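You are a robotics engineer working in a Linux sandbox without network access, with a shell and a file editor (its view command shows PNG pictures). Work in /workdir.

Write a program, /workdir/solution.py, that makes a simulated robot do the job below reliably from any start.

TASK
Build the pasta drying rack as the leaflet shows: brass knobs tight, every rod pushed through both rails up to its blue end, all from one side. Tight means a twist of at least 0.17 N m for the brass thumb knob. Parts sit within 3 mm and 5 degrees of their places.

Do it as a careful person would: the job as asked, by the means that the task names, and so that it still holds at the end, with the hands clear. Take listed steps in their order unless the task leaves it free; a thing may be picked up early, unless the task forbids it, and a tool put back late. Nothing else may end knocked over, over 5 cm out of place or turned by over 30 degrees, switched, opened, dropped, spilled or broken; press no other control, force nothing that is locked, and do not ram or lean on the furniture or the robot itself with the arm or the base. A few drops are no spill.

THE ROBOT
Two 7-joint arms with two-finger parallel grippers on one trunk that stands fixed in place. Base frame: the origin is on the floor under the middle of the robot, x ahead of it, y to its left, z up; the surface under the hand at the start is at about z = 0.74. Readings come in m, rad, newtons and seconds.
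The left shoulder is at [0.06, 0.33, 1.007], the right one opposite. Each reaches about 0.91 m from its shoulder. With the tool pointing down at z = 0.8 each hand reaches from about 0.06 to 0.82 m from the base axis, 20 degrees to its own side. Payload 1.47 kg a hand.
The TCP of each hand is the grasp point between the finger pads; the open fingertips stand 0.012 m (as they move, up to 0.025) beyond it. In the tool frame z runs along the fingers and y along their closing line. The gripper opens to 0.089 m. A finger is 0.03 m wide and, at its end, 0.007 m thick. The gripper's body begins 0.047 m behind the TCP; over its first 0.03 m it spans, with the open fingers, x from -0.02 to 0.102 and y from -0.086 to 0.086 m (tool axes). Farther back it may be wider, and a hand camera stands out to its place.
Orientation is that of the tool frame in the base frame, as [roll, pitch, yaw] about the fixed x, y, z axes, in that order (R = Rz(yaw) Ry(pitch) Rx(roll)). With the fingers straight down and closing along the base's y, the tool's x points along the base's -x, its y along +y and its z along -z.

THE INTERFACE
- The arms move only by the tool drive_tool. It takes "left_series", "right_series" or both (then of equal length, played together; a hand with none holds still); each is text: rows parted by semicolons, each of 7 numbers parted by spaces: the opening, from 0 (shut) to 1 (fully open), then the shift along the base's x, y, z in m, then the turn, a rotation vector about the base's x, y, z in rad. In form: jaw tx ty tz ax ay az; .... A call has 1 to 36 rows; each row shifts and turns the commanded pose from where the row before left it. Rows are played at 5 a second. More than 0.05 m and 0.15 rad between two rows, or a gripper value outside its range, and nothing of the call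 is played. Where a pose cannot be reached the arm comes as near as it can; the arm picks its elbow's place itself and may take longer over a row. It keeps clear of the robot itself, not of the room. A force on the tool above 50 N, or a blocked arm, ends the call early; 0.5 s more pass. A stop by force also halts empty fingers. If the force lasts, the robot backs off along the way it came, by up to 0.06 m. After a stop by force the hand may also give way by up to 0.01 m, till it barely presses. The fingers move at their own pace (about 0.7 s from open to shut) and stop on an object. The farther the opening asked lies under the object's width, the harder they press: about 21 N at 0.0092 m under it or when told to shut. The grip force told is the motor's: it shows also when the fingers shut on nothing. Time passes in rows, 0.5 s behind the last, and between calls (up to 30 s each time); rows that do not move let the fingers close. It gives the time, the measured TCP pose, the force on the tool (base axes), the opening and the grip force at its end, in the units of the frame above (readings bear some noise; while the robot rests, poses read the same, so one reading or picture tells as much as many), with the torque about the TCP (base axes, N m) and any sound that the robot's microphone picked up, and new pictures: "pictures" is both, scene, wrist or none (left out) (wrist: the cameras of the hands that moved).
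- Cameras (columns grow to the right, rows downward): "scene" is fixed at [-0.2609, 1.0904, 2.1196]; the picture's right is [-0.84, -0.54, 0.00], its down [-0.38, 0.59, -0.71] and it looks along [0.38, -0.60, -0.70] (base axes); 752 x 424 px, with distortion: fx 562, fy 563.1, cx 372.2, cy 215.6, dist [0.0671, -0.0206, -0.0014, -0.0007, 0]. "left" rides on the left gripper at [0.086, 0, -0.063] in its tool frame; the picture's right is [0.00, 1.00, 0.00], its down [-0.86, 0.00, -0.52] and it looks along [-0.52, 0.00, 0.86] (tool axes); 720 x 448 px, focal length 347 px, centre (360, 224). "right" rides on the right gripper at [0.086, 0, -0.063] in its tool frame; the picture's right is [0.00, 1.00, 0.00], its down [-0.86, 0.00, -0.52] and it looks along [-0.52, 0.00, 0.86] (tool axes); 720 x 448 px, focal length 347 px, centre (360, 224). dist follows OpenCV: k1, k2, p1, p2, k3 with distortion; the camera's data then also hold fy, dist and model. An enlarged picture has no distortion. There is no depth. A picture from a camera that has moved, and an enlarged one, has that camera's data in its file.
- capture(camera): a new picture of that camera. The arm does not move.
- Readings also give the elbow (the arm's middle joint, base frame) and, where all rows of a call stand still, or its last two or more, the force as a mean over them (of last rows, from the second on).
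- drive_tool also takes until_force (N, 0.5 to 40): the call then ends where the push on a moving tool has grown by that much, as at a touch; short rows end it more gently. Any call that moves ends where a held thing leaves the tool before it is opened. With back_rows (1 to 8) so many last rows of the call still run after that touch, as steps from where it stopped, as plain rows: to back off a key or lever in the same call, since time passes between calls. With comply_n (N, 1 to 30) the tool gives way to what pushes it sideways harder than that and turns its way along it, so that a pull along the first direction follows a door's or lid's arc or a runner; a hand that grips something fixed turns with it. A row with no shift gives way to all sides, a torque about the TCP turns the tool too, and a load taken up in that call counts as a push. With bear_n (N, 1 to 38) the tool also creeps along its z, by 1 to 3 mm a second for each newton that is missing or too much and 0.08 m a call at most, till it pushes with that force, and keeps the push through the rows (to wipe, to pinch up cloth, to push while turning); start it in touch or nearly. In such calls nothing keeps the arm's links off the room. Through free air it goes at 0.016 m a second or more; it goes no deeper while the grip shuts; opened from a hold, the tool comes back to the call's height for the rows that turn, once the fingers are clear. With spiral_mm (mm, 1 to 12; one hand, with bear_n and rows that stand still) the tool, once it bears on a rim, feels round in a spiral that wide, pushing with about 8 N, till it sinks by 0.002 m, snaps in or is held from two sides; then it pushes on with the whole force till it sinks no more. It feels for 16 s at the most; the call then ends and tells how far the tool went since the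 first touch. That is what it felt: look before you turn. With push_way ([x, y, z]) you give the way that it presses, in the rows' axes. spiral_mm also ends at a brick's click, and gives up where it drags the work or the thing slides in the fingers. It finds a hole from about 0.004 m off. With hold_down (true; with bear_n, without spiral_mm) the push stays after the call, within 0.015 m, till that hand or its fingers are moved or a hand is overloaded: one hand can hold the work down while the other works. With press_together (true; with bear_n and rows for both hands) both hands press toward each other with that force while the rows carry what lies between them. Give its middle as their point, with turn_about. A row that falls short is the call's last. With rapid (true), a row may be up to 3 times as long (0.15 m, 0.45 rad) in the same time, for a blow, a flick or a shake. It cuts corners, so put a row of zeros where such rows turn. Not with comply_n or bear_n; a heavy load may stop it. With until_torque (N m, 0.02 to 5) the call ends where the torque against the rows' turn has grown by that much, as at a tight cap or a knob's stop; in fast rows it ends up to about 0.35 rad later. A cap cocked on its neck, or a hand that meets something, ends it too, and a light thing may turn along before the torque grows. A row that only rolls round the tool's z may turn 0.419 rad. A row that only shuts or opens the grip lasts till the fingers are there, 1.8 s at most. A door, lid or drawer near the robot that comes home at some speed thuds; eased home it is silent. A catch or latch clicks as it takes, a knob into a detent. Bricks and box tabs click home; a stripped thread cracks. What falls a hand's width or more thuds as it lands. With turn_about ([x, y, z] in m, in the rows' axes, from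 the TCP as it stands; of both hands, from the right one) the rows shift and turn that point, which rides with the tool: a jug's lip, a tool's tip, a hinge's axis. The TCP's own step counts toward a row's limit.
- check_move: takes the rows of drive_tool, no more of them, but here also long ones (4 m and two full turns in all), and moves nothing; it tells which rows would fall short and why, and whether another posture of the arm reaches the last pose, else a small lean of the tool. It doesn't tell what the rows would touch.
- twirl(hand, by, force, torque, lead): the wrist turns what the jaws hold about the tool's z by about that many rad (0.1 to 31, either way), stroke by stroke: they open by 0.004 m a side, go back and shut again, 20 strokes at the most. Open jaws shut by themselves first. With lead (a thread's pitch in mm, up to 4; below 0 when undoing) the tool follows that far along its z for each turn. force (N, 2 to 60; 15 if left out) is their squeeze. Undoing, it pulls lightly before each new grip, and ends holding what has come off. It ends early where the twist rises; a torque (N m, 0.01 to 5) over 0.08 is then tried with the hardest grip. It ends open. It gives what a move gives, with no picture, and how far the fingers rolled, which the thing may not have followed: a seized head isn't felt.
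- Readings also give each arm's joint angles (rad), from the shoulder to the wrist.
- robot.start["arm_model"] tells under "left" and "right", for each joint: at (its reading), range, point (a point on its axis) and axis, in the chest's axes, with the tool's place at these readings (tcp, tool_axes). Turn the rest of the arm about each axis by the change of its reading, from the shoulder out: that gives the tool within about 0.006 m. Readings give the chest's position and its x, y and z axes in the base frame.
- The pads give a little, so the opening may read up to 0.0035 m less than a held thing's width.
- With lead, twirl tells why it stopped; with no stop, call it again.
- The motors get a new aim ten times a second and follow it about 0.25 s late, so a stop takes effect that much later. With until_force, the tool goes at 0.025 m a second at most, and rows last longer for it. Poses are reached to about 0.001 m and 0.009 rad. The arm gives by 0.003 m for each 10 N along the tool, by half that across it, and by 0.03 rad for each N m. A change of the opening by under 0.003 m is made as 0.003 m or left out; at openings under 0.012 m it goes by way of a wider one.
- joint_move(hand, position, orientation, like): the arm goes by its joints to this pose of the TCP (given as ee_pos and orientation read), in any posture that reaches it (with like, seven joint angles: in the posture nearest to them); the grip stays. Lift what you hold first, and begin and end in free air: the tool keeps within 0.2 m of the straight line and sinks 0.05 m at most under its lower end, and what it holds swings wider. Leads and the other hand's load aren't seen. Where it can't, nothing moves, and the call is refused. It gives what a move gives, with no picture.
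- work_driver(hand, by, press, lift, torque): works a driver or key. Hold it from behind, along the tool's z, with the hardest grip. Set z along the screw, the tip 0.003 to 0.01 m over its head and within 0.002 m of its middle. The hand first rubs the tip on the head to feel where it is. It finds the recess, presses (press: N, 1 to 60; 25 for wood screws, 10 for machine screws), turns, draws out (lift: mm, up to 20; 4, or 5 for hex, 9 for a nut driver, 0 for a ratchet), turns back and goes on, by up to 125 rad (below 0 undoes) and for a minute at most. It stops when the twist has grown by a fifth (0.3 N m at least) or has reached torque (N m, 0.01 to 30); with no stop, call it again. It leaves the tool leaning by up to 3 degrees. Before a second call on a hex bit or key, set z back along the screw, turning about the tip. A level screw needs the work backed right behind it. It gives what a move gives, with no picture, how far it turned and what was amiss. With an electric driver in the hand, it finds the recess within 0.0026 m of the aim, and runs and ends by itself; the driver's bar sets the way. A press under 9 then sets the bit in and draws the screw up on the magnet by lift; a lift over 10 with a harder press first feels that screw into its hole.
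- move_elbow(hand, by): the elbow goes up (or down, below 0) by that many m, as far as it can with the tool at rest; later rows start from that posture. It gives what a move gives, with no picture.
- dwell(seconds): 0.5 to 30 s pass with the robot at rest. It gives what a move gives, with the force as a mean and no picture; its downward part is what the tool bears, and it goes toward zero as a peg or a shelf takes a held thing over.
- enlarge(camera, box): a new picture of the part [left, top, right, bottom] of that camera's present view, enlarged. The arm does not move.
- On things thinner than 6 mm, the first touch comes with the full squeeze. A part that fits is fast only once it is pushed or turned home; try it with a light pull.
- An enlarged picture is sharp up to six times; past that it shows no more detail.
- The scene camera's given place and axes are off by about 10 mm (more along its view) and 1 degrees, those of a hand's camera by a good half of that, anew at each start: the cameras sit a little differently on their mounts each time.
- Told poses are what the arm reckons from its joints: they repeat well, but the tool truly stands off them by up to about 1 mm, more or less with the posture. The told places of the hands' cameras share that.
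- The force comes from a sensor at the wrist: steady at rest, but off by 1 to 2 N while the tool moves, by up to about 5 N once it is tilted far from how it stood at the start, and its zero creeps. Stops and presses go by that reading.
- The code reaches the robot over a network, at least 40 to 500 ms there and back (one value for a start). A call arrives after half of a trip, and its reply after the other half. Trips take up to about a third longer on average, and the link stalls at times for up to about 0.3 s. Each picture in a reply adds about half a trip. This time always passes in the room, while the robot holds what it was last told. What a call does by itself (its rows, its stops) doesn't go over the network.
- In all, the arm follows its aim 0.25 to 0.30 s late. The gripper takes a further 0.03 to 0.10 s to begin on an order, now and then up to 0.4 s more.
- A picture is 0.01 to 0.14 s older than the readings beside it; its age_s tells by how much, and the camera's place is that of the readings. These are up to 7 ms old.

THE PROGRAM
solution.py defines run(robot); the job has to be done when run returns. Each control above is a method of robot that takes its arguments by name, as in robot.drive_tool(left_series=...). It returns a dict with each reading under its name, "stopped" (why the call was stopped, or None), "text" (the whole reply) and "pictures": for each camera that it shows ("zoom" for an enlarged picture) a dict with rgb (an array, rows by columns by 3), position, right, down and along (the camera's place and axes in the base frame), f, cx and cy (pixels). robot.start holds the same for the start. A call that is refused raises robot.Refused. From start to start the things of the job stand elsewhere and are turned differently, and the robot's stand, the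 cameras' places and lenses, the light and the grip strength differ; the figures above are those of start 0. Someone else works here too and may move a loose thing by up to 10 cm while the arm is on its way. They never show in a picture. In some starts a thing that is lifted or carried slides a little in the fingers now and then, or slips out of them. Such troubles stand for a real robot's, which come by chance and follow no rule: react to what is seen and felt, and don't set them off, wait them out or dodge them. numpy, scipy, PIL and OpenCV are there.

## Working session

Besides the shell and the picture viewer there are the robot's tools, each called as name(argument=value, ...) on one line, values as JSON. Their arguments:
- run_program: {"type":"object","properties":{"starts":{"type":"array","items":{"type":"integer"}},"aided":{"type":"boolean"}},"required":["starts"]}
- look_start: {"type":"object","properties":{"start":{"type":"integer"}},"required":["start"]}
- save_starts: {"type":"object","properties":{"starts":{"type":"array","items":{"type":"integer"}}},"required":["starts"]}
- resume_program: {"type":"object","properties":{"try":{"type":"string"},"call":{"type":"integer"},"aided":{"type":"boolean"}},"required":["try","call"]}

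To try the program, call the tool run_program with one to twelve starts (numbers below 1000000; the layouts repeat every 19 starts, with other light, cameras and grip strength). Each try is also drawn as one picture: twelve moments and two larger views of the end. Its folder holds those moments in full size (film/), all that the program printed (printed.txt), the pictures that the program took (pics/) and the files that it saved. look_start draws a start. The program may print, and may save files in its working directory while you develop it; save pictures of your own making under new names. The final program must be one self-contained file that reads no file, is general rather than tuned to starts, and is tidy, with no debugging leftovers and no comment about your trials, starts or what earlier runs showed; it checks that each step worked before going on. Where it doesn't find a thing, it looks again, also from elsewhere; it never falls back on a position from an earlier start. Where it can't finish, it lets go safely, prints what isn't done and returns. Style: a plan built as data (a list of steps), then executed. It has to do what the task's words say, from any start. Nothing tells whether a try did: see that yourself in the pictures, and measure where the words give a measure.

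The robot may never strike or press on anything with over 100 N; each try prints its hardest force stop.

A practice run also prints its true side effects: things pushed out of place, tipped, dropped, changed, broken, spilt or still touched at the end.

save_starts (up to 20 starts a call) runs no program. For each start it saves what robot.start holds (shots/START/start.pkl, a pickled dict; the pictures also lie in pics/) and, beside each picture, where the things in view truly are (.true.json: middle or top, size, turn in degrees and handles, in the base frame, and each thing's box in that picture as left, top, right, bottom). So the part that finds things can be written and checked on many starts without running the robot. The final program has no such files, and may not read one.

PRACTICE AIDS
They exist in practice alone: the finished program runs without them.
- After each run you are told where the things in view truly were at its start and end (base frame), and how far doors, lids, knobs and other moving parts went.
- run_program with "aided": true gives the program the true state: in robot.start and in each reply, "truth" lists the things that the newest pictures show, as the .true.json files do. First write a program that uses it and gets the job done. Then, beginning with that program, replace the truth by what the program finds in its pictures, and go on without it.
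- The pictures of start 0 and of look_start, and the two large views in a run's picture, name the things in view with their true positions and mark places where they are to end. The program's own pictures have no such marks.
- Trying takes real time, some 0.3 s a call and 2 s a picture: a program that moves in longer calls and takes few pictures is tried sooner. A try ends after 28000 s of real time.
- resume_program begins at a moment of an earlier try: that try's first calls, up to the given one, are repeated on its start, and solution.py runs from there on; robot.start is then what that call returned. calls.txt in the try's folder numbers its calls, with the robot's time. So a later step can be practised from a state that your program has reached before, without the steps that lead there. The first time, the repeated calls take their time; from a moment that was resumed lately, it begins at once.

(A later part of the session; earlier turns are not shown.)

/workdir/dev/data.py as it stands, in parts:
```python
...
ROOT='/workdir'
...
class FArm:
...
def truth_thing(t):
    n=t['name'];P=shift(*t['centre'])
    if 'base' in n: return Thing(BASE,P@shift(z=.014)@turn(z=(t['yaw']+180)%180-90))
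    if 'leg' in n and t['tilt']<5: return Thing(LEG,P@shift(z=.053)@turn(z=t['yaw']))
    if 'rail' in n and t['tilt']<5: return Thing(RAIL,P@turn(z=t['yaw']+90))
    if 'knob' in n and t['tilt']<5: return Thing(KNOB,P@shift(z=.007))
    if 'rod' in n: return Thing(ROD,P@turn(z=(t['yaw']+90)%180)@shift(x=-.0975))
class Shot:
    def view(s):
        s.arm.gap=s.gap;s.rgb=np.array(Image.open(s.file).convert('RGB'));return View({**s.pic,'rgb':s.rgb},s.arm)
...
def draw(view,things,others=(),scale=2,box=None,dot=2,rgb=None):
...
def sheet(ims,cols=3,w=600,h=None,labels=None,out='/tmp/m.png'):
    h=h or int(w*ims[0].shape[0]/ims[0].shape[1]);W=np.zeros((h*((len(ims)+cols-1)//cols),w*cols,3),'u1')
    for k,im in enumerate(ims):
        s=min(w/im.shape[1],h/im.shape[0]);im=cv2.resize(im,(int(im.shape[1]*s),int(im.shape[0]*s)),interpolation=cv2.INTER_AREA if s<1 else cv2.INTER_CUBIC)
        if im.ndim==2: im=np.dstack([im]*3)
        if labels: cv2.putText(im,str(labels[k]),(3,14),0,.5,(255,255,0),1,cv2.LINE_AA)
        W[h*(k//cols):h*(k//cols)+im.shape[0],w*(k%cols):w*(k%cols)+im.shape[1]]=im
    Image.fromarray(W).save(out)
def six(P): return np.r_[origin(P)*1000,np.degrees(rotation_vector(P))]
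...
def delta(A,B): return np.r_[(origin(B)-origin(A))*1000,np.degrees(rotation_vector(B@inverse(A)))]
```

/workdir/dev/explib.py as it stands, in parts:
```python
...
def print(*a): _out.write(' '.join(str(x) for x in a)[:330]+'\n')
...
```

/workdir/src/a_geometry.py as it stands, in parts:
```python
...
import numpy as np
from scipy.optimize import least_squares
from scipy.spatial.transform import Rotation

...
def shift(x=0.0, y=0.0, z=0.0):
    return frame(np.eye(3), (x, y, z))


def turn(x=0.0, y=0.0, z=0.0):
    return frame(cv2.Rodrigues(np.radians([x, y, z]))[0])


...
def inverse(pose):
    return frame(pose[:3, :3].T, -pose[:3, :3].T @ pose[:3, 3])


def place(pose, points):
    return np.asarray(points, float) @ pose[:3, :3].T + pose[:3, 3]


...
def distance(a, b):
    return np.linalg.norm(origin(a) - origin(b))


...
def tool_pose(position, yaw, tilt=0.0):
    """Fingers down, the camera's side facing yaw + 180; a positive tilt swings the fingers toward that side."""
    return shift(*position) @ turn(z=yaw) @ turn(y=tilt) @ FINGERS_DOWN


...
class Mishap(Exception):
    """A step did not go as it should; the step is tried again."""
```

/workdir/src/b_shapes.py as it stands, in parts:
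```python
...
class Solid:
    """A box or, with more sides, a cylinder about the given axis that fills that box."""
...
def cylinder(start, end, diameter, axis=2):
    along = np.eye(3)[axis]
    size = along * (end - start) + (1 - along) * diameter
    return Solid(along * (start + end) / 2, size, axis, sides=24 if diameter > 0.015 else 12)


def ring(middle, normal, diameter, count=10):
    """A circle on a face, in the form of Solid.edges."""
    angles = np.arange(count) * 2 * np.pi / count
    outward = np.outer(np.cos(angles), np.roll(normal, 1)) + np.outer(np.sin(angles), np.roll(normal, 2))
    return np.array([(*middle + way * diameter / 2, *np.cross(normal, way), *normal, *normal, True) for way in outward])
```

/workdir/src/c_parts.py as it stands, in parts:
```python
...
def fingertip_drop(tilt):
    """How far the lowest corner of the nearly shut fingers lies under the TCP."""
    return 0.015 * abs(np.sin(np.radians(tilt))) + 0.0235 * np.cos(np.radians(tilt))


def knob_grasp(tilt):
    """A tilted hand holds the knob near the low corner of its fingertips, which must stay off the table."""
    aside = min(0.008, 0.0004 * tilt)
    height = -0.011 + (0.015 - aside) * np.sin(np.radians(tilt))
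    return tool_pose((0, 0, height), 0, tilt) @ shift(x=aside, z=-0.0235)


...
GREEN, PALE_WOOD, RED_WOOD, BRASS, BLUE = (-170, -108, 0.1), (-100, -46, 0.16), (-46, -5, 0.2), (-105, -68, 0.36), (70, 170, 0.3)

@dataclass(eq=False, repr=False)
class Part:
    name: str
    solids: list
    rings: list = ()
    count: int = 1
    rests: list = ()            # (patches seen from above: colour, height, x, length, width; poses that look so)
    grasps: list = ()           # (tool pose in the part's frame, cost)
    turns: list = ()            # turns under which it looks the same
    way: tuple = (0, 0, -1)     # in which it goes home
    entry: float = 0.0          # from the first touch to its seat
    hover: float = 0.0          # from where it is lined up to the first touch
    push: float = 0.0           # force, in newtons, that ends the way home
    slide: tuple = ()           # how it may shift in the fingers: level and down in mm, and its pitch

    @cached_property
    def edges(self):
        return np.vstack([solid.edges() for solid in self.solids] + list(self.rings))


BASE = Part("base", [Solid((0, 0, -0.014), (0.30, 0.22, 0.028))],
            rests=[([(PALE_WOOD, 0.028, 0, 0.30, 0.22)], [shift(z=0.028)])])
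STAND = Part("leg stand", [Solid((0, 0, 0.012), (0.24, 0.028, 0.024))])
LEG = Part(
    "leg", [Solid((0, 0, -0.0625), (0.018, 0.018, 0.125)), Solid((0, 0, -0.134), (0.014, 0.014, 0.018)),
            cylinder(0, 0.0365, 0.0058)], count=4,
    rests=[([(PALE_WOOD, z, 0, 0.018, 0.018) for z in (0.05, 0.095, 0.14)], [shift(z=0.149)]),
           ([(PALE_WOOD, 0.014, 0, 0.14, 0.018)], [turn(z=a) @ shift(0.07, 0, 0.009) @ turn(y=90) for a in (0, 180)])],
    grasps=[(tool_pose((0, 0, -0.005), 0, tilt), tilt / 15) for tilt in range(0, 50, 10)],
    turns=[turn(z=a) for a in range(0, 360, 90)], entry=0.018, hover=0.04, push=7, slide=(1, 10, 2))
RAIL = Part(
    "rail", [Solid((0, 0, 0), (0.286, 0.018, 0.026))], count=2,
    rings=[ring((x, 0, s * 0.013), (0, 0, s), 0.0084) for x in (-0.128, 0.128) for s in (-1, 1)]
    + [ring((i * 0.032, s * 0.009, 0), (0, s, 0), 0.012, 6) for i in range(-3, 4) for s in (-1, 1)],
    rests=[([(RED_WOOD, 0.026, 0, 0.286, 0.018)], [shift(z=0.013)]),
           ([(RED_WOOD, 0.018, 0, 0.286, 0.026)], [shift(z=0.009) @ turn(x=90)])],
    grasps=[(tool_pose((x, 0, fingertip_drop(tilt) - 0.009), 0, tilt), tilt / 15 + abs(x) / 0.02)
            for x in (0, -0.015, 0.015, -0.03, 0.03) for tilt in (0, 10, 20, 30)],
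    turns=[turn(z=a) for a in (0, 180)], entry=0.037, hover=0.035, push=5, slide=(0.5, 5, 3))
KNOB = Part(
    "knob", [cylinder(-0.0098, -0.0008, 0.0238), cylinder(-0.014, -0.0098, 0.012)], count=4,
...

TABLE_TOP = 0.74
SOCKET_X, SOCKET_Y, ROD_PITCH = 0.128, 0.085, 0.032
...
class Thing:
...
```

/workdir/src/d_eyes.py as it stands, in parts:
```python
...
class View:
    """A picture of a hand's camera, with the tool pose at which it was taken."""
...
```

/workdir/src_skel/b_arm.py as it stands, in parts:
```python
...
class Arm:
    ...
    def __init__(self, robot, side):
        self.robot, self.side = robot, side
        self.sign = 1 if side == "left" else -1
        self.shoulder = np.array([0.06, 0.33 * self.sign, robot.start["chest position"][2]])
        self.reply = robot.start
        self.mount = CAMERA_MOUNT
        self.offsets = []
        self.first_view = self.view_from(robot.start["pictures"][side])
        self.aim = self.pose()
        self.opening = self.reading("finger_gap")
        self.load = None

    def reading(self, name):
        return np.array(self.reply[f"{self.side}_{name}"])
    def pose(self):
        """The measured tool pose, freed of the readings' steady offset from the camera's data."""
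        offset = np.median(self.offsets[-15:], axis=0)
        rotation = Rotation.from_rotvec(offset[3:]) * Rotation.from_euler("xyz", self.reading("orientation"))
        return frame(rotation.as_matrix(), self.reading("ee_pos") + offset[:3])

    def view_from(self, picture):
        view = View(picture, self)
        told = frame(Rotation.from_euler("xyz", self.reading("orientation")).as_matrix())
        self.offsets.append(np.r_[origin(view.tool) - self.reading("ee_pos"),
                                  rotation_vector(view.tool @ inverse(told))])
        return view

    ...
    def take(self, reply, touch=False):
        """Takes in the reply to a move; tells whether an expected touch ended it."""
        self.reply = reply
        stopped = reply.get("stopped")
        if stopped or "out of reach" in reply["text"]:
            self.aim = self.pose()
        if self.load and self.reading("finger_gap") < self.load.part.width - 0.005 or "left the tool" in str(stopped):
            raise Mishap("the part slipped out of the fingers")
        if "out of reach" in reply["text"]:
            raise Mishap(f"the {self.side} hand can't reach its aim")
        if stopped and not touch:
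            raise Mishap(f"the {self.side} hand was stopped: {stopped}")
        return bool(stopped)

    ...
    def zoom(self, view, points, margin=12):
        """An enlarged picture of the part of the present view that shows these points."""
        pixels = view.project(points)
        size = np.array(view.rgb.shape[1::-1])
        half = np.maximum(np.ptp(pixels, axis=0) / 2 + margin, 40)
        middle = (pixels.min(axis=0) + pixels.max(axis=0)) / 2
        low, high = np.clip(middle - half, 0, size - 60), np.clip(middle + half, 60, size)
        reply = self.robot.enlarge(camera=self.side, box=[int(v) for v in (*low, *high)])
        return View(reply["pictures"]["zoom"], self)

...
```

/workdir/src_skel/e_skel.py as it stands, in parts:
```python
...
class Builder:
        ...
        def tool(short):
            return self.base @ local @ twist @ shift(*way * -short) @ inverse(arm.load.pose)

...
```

View /tmp/m.png

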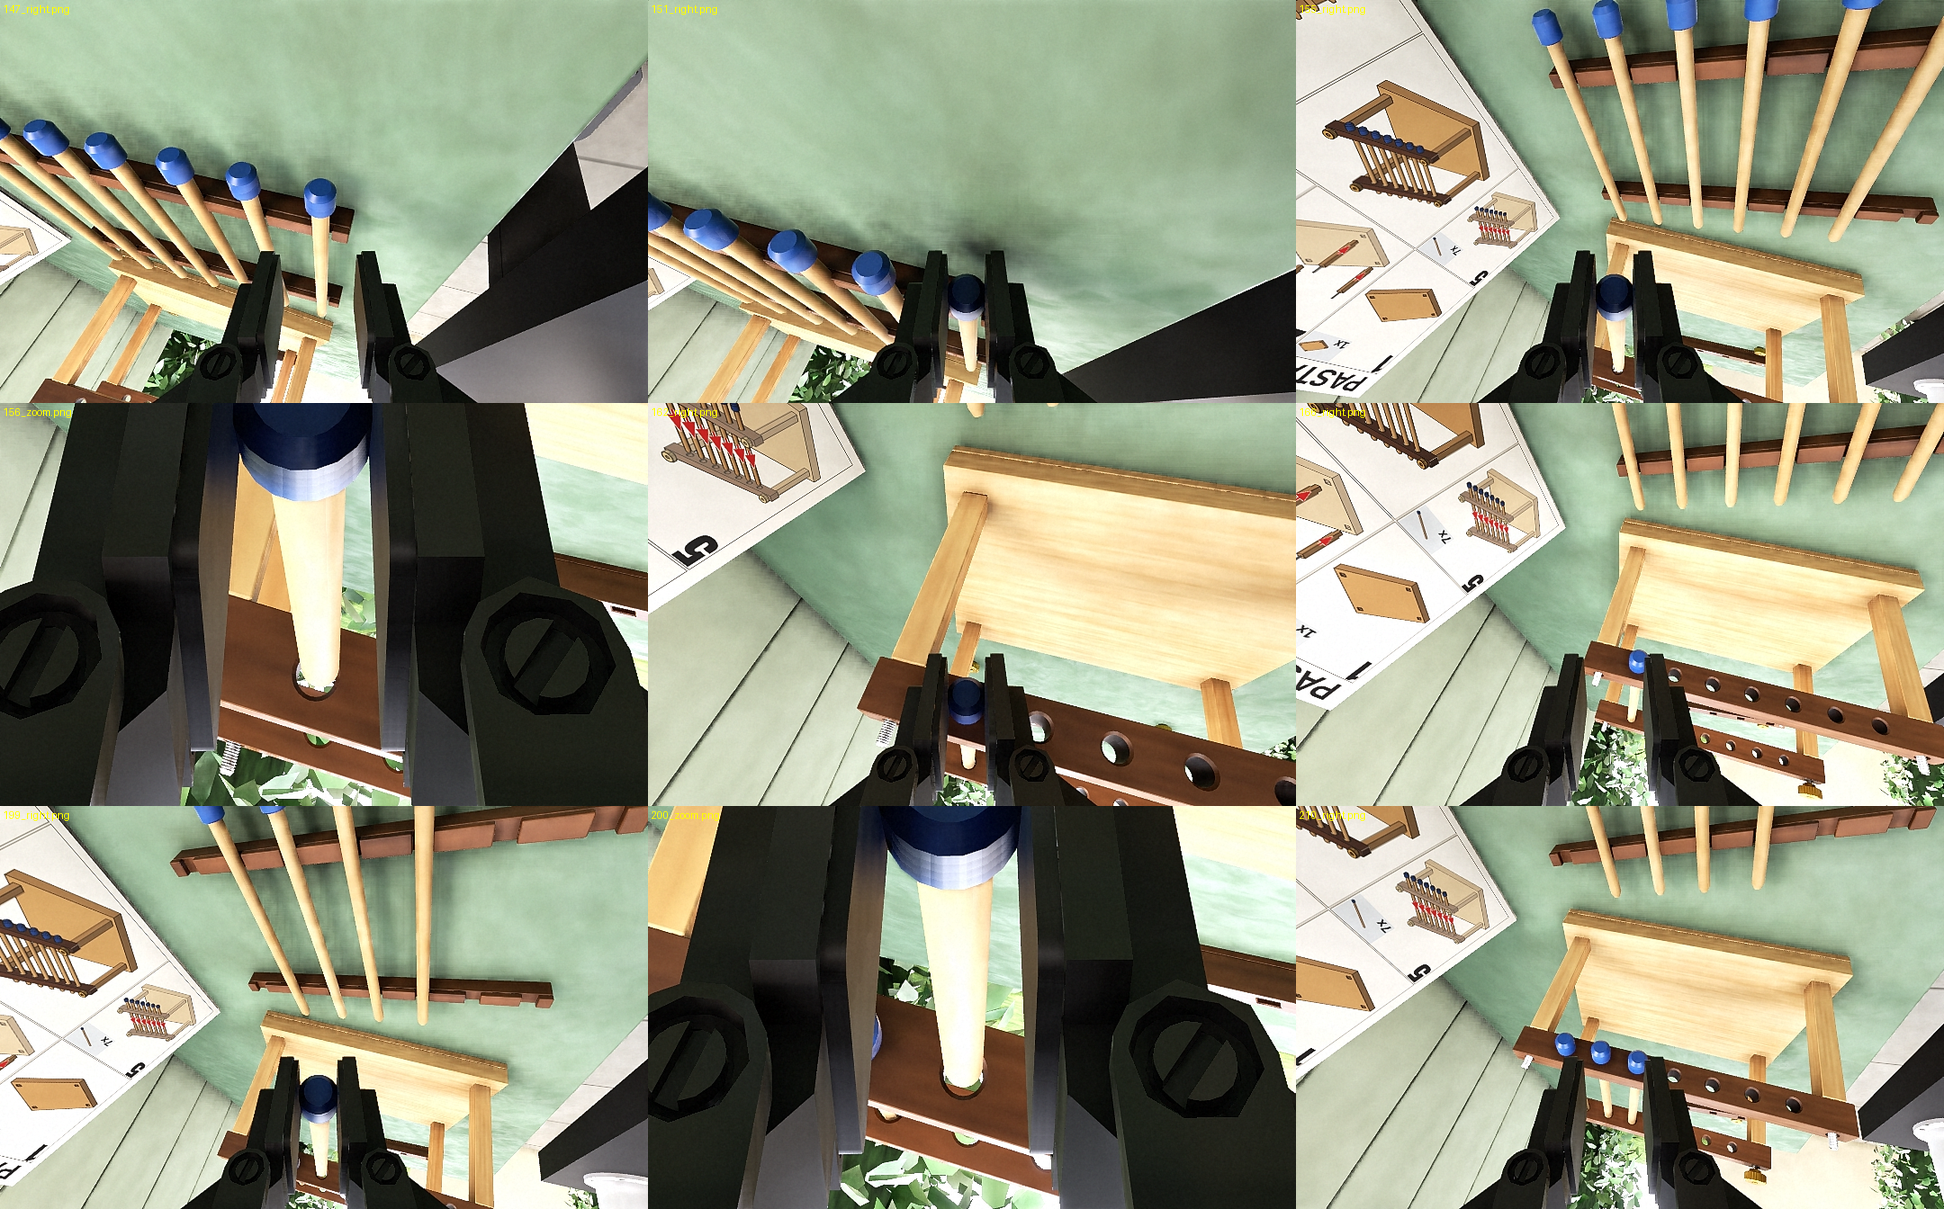

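```bash
cd /workdir; python3 - <<'EOF'
import re
p='src/a_geometry.py';s=open(p).read()
s=s.replace("from scipy.optimize import least_squares\n","")
open(p,'w').write(s)

p='src/b_arm.py';s=open(p).read()
s=s.replace("""        self.offsets = []
        self.first_view""","""        self.table_chroma = None
        self.offsets = []
        self.first_view""")
s=s.replace("""        self.load = None

    def reading""","""        self.load = None        # the thing in the fingers, in the tool frame

    def reading""")
s=s.replace("""        if self.load and self.reading("finger_gap") < self.load.part.width - 0.005 or "left the tool" in str(stopped):
            raise Mishap("the part slipped out of the fingers")""","""        if self.load and self.reading("finger_gap") < 0.003 or "left the tool" in str(stopped):
            raise Mishap("the part slipped out of the fingers")""")
s=s.replace("""        size = np.array(view.rgb.shape[1::-1])
""","")
s=s.replace("np.clip(middle - half, 0, size - 60), np.clip(middle + half, 60, size)","np.clip(middle - half, 0, view.size - 60), np.clip(middle + half, 60, view.size)")
s=s.replace("""    def view_from(self, picture):""","""    def carried(self):
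        return [Thing(self.load.part, self.pose() @ self.load.pose)] if self.load else []

    def view_from(self, picture):""")
open(p,'w').write(s)

p='src/c_parts.py';s=open(p).read()
a=s.index('@dataclass(eq=False, repr=False)\nclass Part');b=s.index('TABLE_TOP = 0.74')
s=s[:a]+'''@dataclass
class Grasp:
    pose: np.ndarray            # of the tool, in the part's frame
    width: float
    cost: float


@dataclass(eq=False, repr=False)
class Part:
    name: str
    solids: list
    rings: list = ()
    count: int = 1
    rests: list = ()            # (patches seen from above: colour, height, x, length, width; poses that look so)
    grasps: list = ()
    turns: list = ()            # turns under which it looks the same
    standoff: float = 0.04      # from where the hand looks at it to where it grips
    slide: tuple = ()           # how it may shift in the fingers: level and down in mm, and its pitch
    tip: tuple = (0, 0, 0)      # the end that goes ahead
    way: tuple = (0, 0, -1)     # in which it goes home
    hover: tuple = ()           # from its seat to where it is lined up
    entry: float = 0.0          # from the first touch to its seat
    play: float = 0.002         # how far off the line it still finds its way in
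    slack: float = 0.005        # how far short of its seat it may seem when it is home

    @cached_property
    def edges(self):
        return np.vstack([solid.edges() for solid in self.solids] + list(self.rings))


BASE = Part("base", [Solid((0, 0, -0.014), (0.30, 0.22, 0.028))],
            rests=[([(PALE_WOOD, 0.028, 0, 0.30, 0.22)], [shift(z=0.028)])])
STAND = Part("leg stand", [Solid((0, 0, 0.012), (0.24, 0.028, 0.024))])
LEG = Part(
    "leg", [Solid((0, 0, -0.0625), (0.018, 0.018, 0.125)), Solid((0, 0, -0.134), (0.014, 0.014, 0.018)),
            cylinder(0, 0.0365, 0.0058)], count=4,
    rests=[([(PALE_WOOD, z, 0, 0.018, 0.018) for z in (0.05, 0.095, 0.14)], [shift(z=0.149)]),
           ([(PALE_WOOD, 0.014, 0, 0.14, 0.018)], [turn(z=a) @ shift(0.07, 0, 0.009) @ turn(y=90) for a in (0, 180)])],
    grasps=[Grasp(tool_pose((0, 0, -0.005), 0, tilt), 0.018, tilt / 15) for tilt in range(0, 50, 10)],
    turns=[turn(z=a) for a in range(0, 360, 90)], standoff=0.075, slide=(1, 10, 2),
    tip=(0, 0, -0.135), hover=(0, 0, 0.058), entry=0.018)
RAIL = Part(
    "rail", [Solid((0, 0, 0), (0.286, 0.018, 0.026))], count=2,
    rings=[ring((x, 0, s * 0.013), (0, 0, s), 0.0084) for x in (-0.128, 0.128) for s in (-1, 1)]
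    + [ring((i * 0.032, s * 0.009, 0), (0, s, 0), 0.012, 6) for i in range(-3, 4) for s in (-1, 1)],
    rests=[([(RED_WOOD, 0.026, 0, 0.286, 0.018)], [shift(z=0.013)]),
           ([(RED_WOOD, 0.018, 0, 0.286, 0.026)], [shift(z=0.009) @ turn(x=90)])],
    grasps=[Grasp(tool_pose((x, 0, fingertip_drop(tilt) - 0.009), 0, tilt), 0.018, tilt / 15 + abs(x) / 0.02)
            for x in (0, -0.015, 0.015, -0.03, 0.03) for tilt in (0, 10, 20, 30)],
    turns=[turn(z=a) for a in (0, 180)], standoff=0.05, slide=(0.1, 5, 3),
    tip=(-0.128, 0, 0), hover=(0, 0, 0.067), entry=0.037, play=0.0025)
KNOB = Part(
    "knob", [cylinder(-0.0098, -0.0008, 0.0238), cylinder(-0.014, -0.0098, 0.012)], count=4,
    rings=[ring((0, 0, 0), (0, 0, 1), 0.0223, 24), ring((0, 0, 0), (0, 0, 1), 0.008)],
    rests=[([(BRASS, 0.012, 0, 0.022, 0.022)], [shift(z=0.014)])],
    grasps=[Grasp(knob_grasp(tilt), 0.024, tilt / 10) for tilt in range(0, 50, 10)],
    turns=[turn(z=a) for a in range(0, 360, 15)], slide=(0.7, 4, 4),
    tip=(0, 0, -0.01), hover=(0, 0, 0.028), entry=0.0055, play=0.0013, slack=0.0025)
ROD = Part(
    "rod", [cylinder(0, 0.206, 0.01, axis=0), cylinder(-0.0135, 0, 0.016, axis=0),
            cylinder(-0.017, -0.0135, 0.0125, axis=0), cylinder(0.206, 0.212, 0.007, axis=0)], count=7,
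    rests=[([(BLUE, z, -0.0085, 0.017, 0.016), (PALE_WOOD, z, 0.106, 0.212, 0.01)], [shift(z=z) @ turn(y=dip)])
           for z, dip in ((0.019, 0), (0.008, 0.8))],
    grasps=[Grasp(tool_pose((-0.0245, 0, height), 0, -25), 0.016, cost) for height, cost in ((0.0156, 0), (0.0225, 3))],
    turns=[turn(x=a) for a in (-15, 0, 15)], standoff=0.05, slide=(1, 3, 3),
    tip=(0.2, 0, 0), way=(1, 0, 0), hover=(-0.232, 0.016, 0.005), entry=0.212, play=0.0025, slack=0.003)

'''+s[b:]
open(p,'w').write(s)
EOF
python3 mont.py -c 1 -s 1.5 /tmp/m.png runs/012_start0/pics/147_right.png; cat > dev/t10.py <<'EOF'
from data import *
L=pickle.load(open(ROOT+'/runs/012_start0/log.pkl','rb'))
arm=FArm('right')
ims=[]
for l in L:
    arm.gap=(l['read'] or {}).get('right_finger_gap',.016)
    v=View(l['pic'],arm)
    if l['tag']=='pre':
        T=[truth_thing(t) for t in l['truth'] if 'rod' in t['name']]
        t=min(T,key=lambda t:distance(t.pose,v.tool));P=t.pose
        m,sh=fit([t],[v],[],(5,5,1.2,.3,.3,2));t.pose=m@t.pose;print(delta(P,t.pose),sh)
        ims.append(draw(v,[t],scale=8,box=place(t.pose,cube*.014-(.004,0,0)),dot=3))
    if l['tag']=='hoverz':
        t=Thing(ROD,v.tool@inverse(ROD.grasps[0].pose));P=t.pose
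        m,sh=fit([t],[v0,v],[],(2,2,3,.1,3,1),t.pose);t.pose=m@t.pose;print('hand',six(inverse(P)@t.pose),sh)
        ims.append(draw(v,[t],scale=2,box=place(t.pose,cube*.008+(.2,0,0)),dot=2))
        ims.append(draw(v0,[t],scale=8,box=place(t.pose,cube*.01-(.004,0,0)),dot=3))
    v0=v
sheet(ims,3,500,500)
EOF
cd dev; python3 t10.py
```

```text
[ 1.6785  7.5872 -0.2324  0.616   0.0038  0.1762] 0.8037403161220348
hand [ 6.3286 -2.1595 -2.3006  0.0002 -0.8533  0.3351] 0.8726242623427447
[ 1.5768  6.8977 -0.2684  0.3906  0.0003  0.0838] 0.8446415349100076
hand [ 4.3887 -2.2465 -2.695  -0.0025 -0.7388  0.1597] 0.8898308614807073
[ 2.0257  7.7168 -0.59    0.5794  0.0085  0.1894] 0.8180486925608553
hand [ 5.005  -2.3204 -3.4518 -0.0007 -1.3641  0.0524] 0.8982000737705202
```

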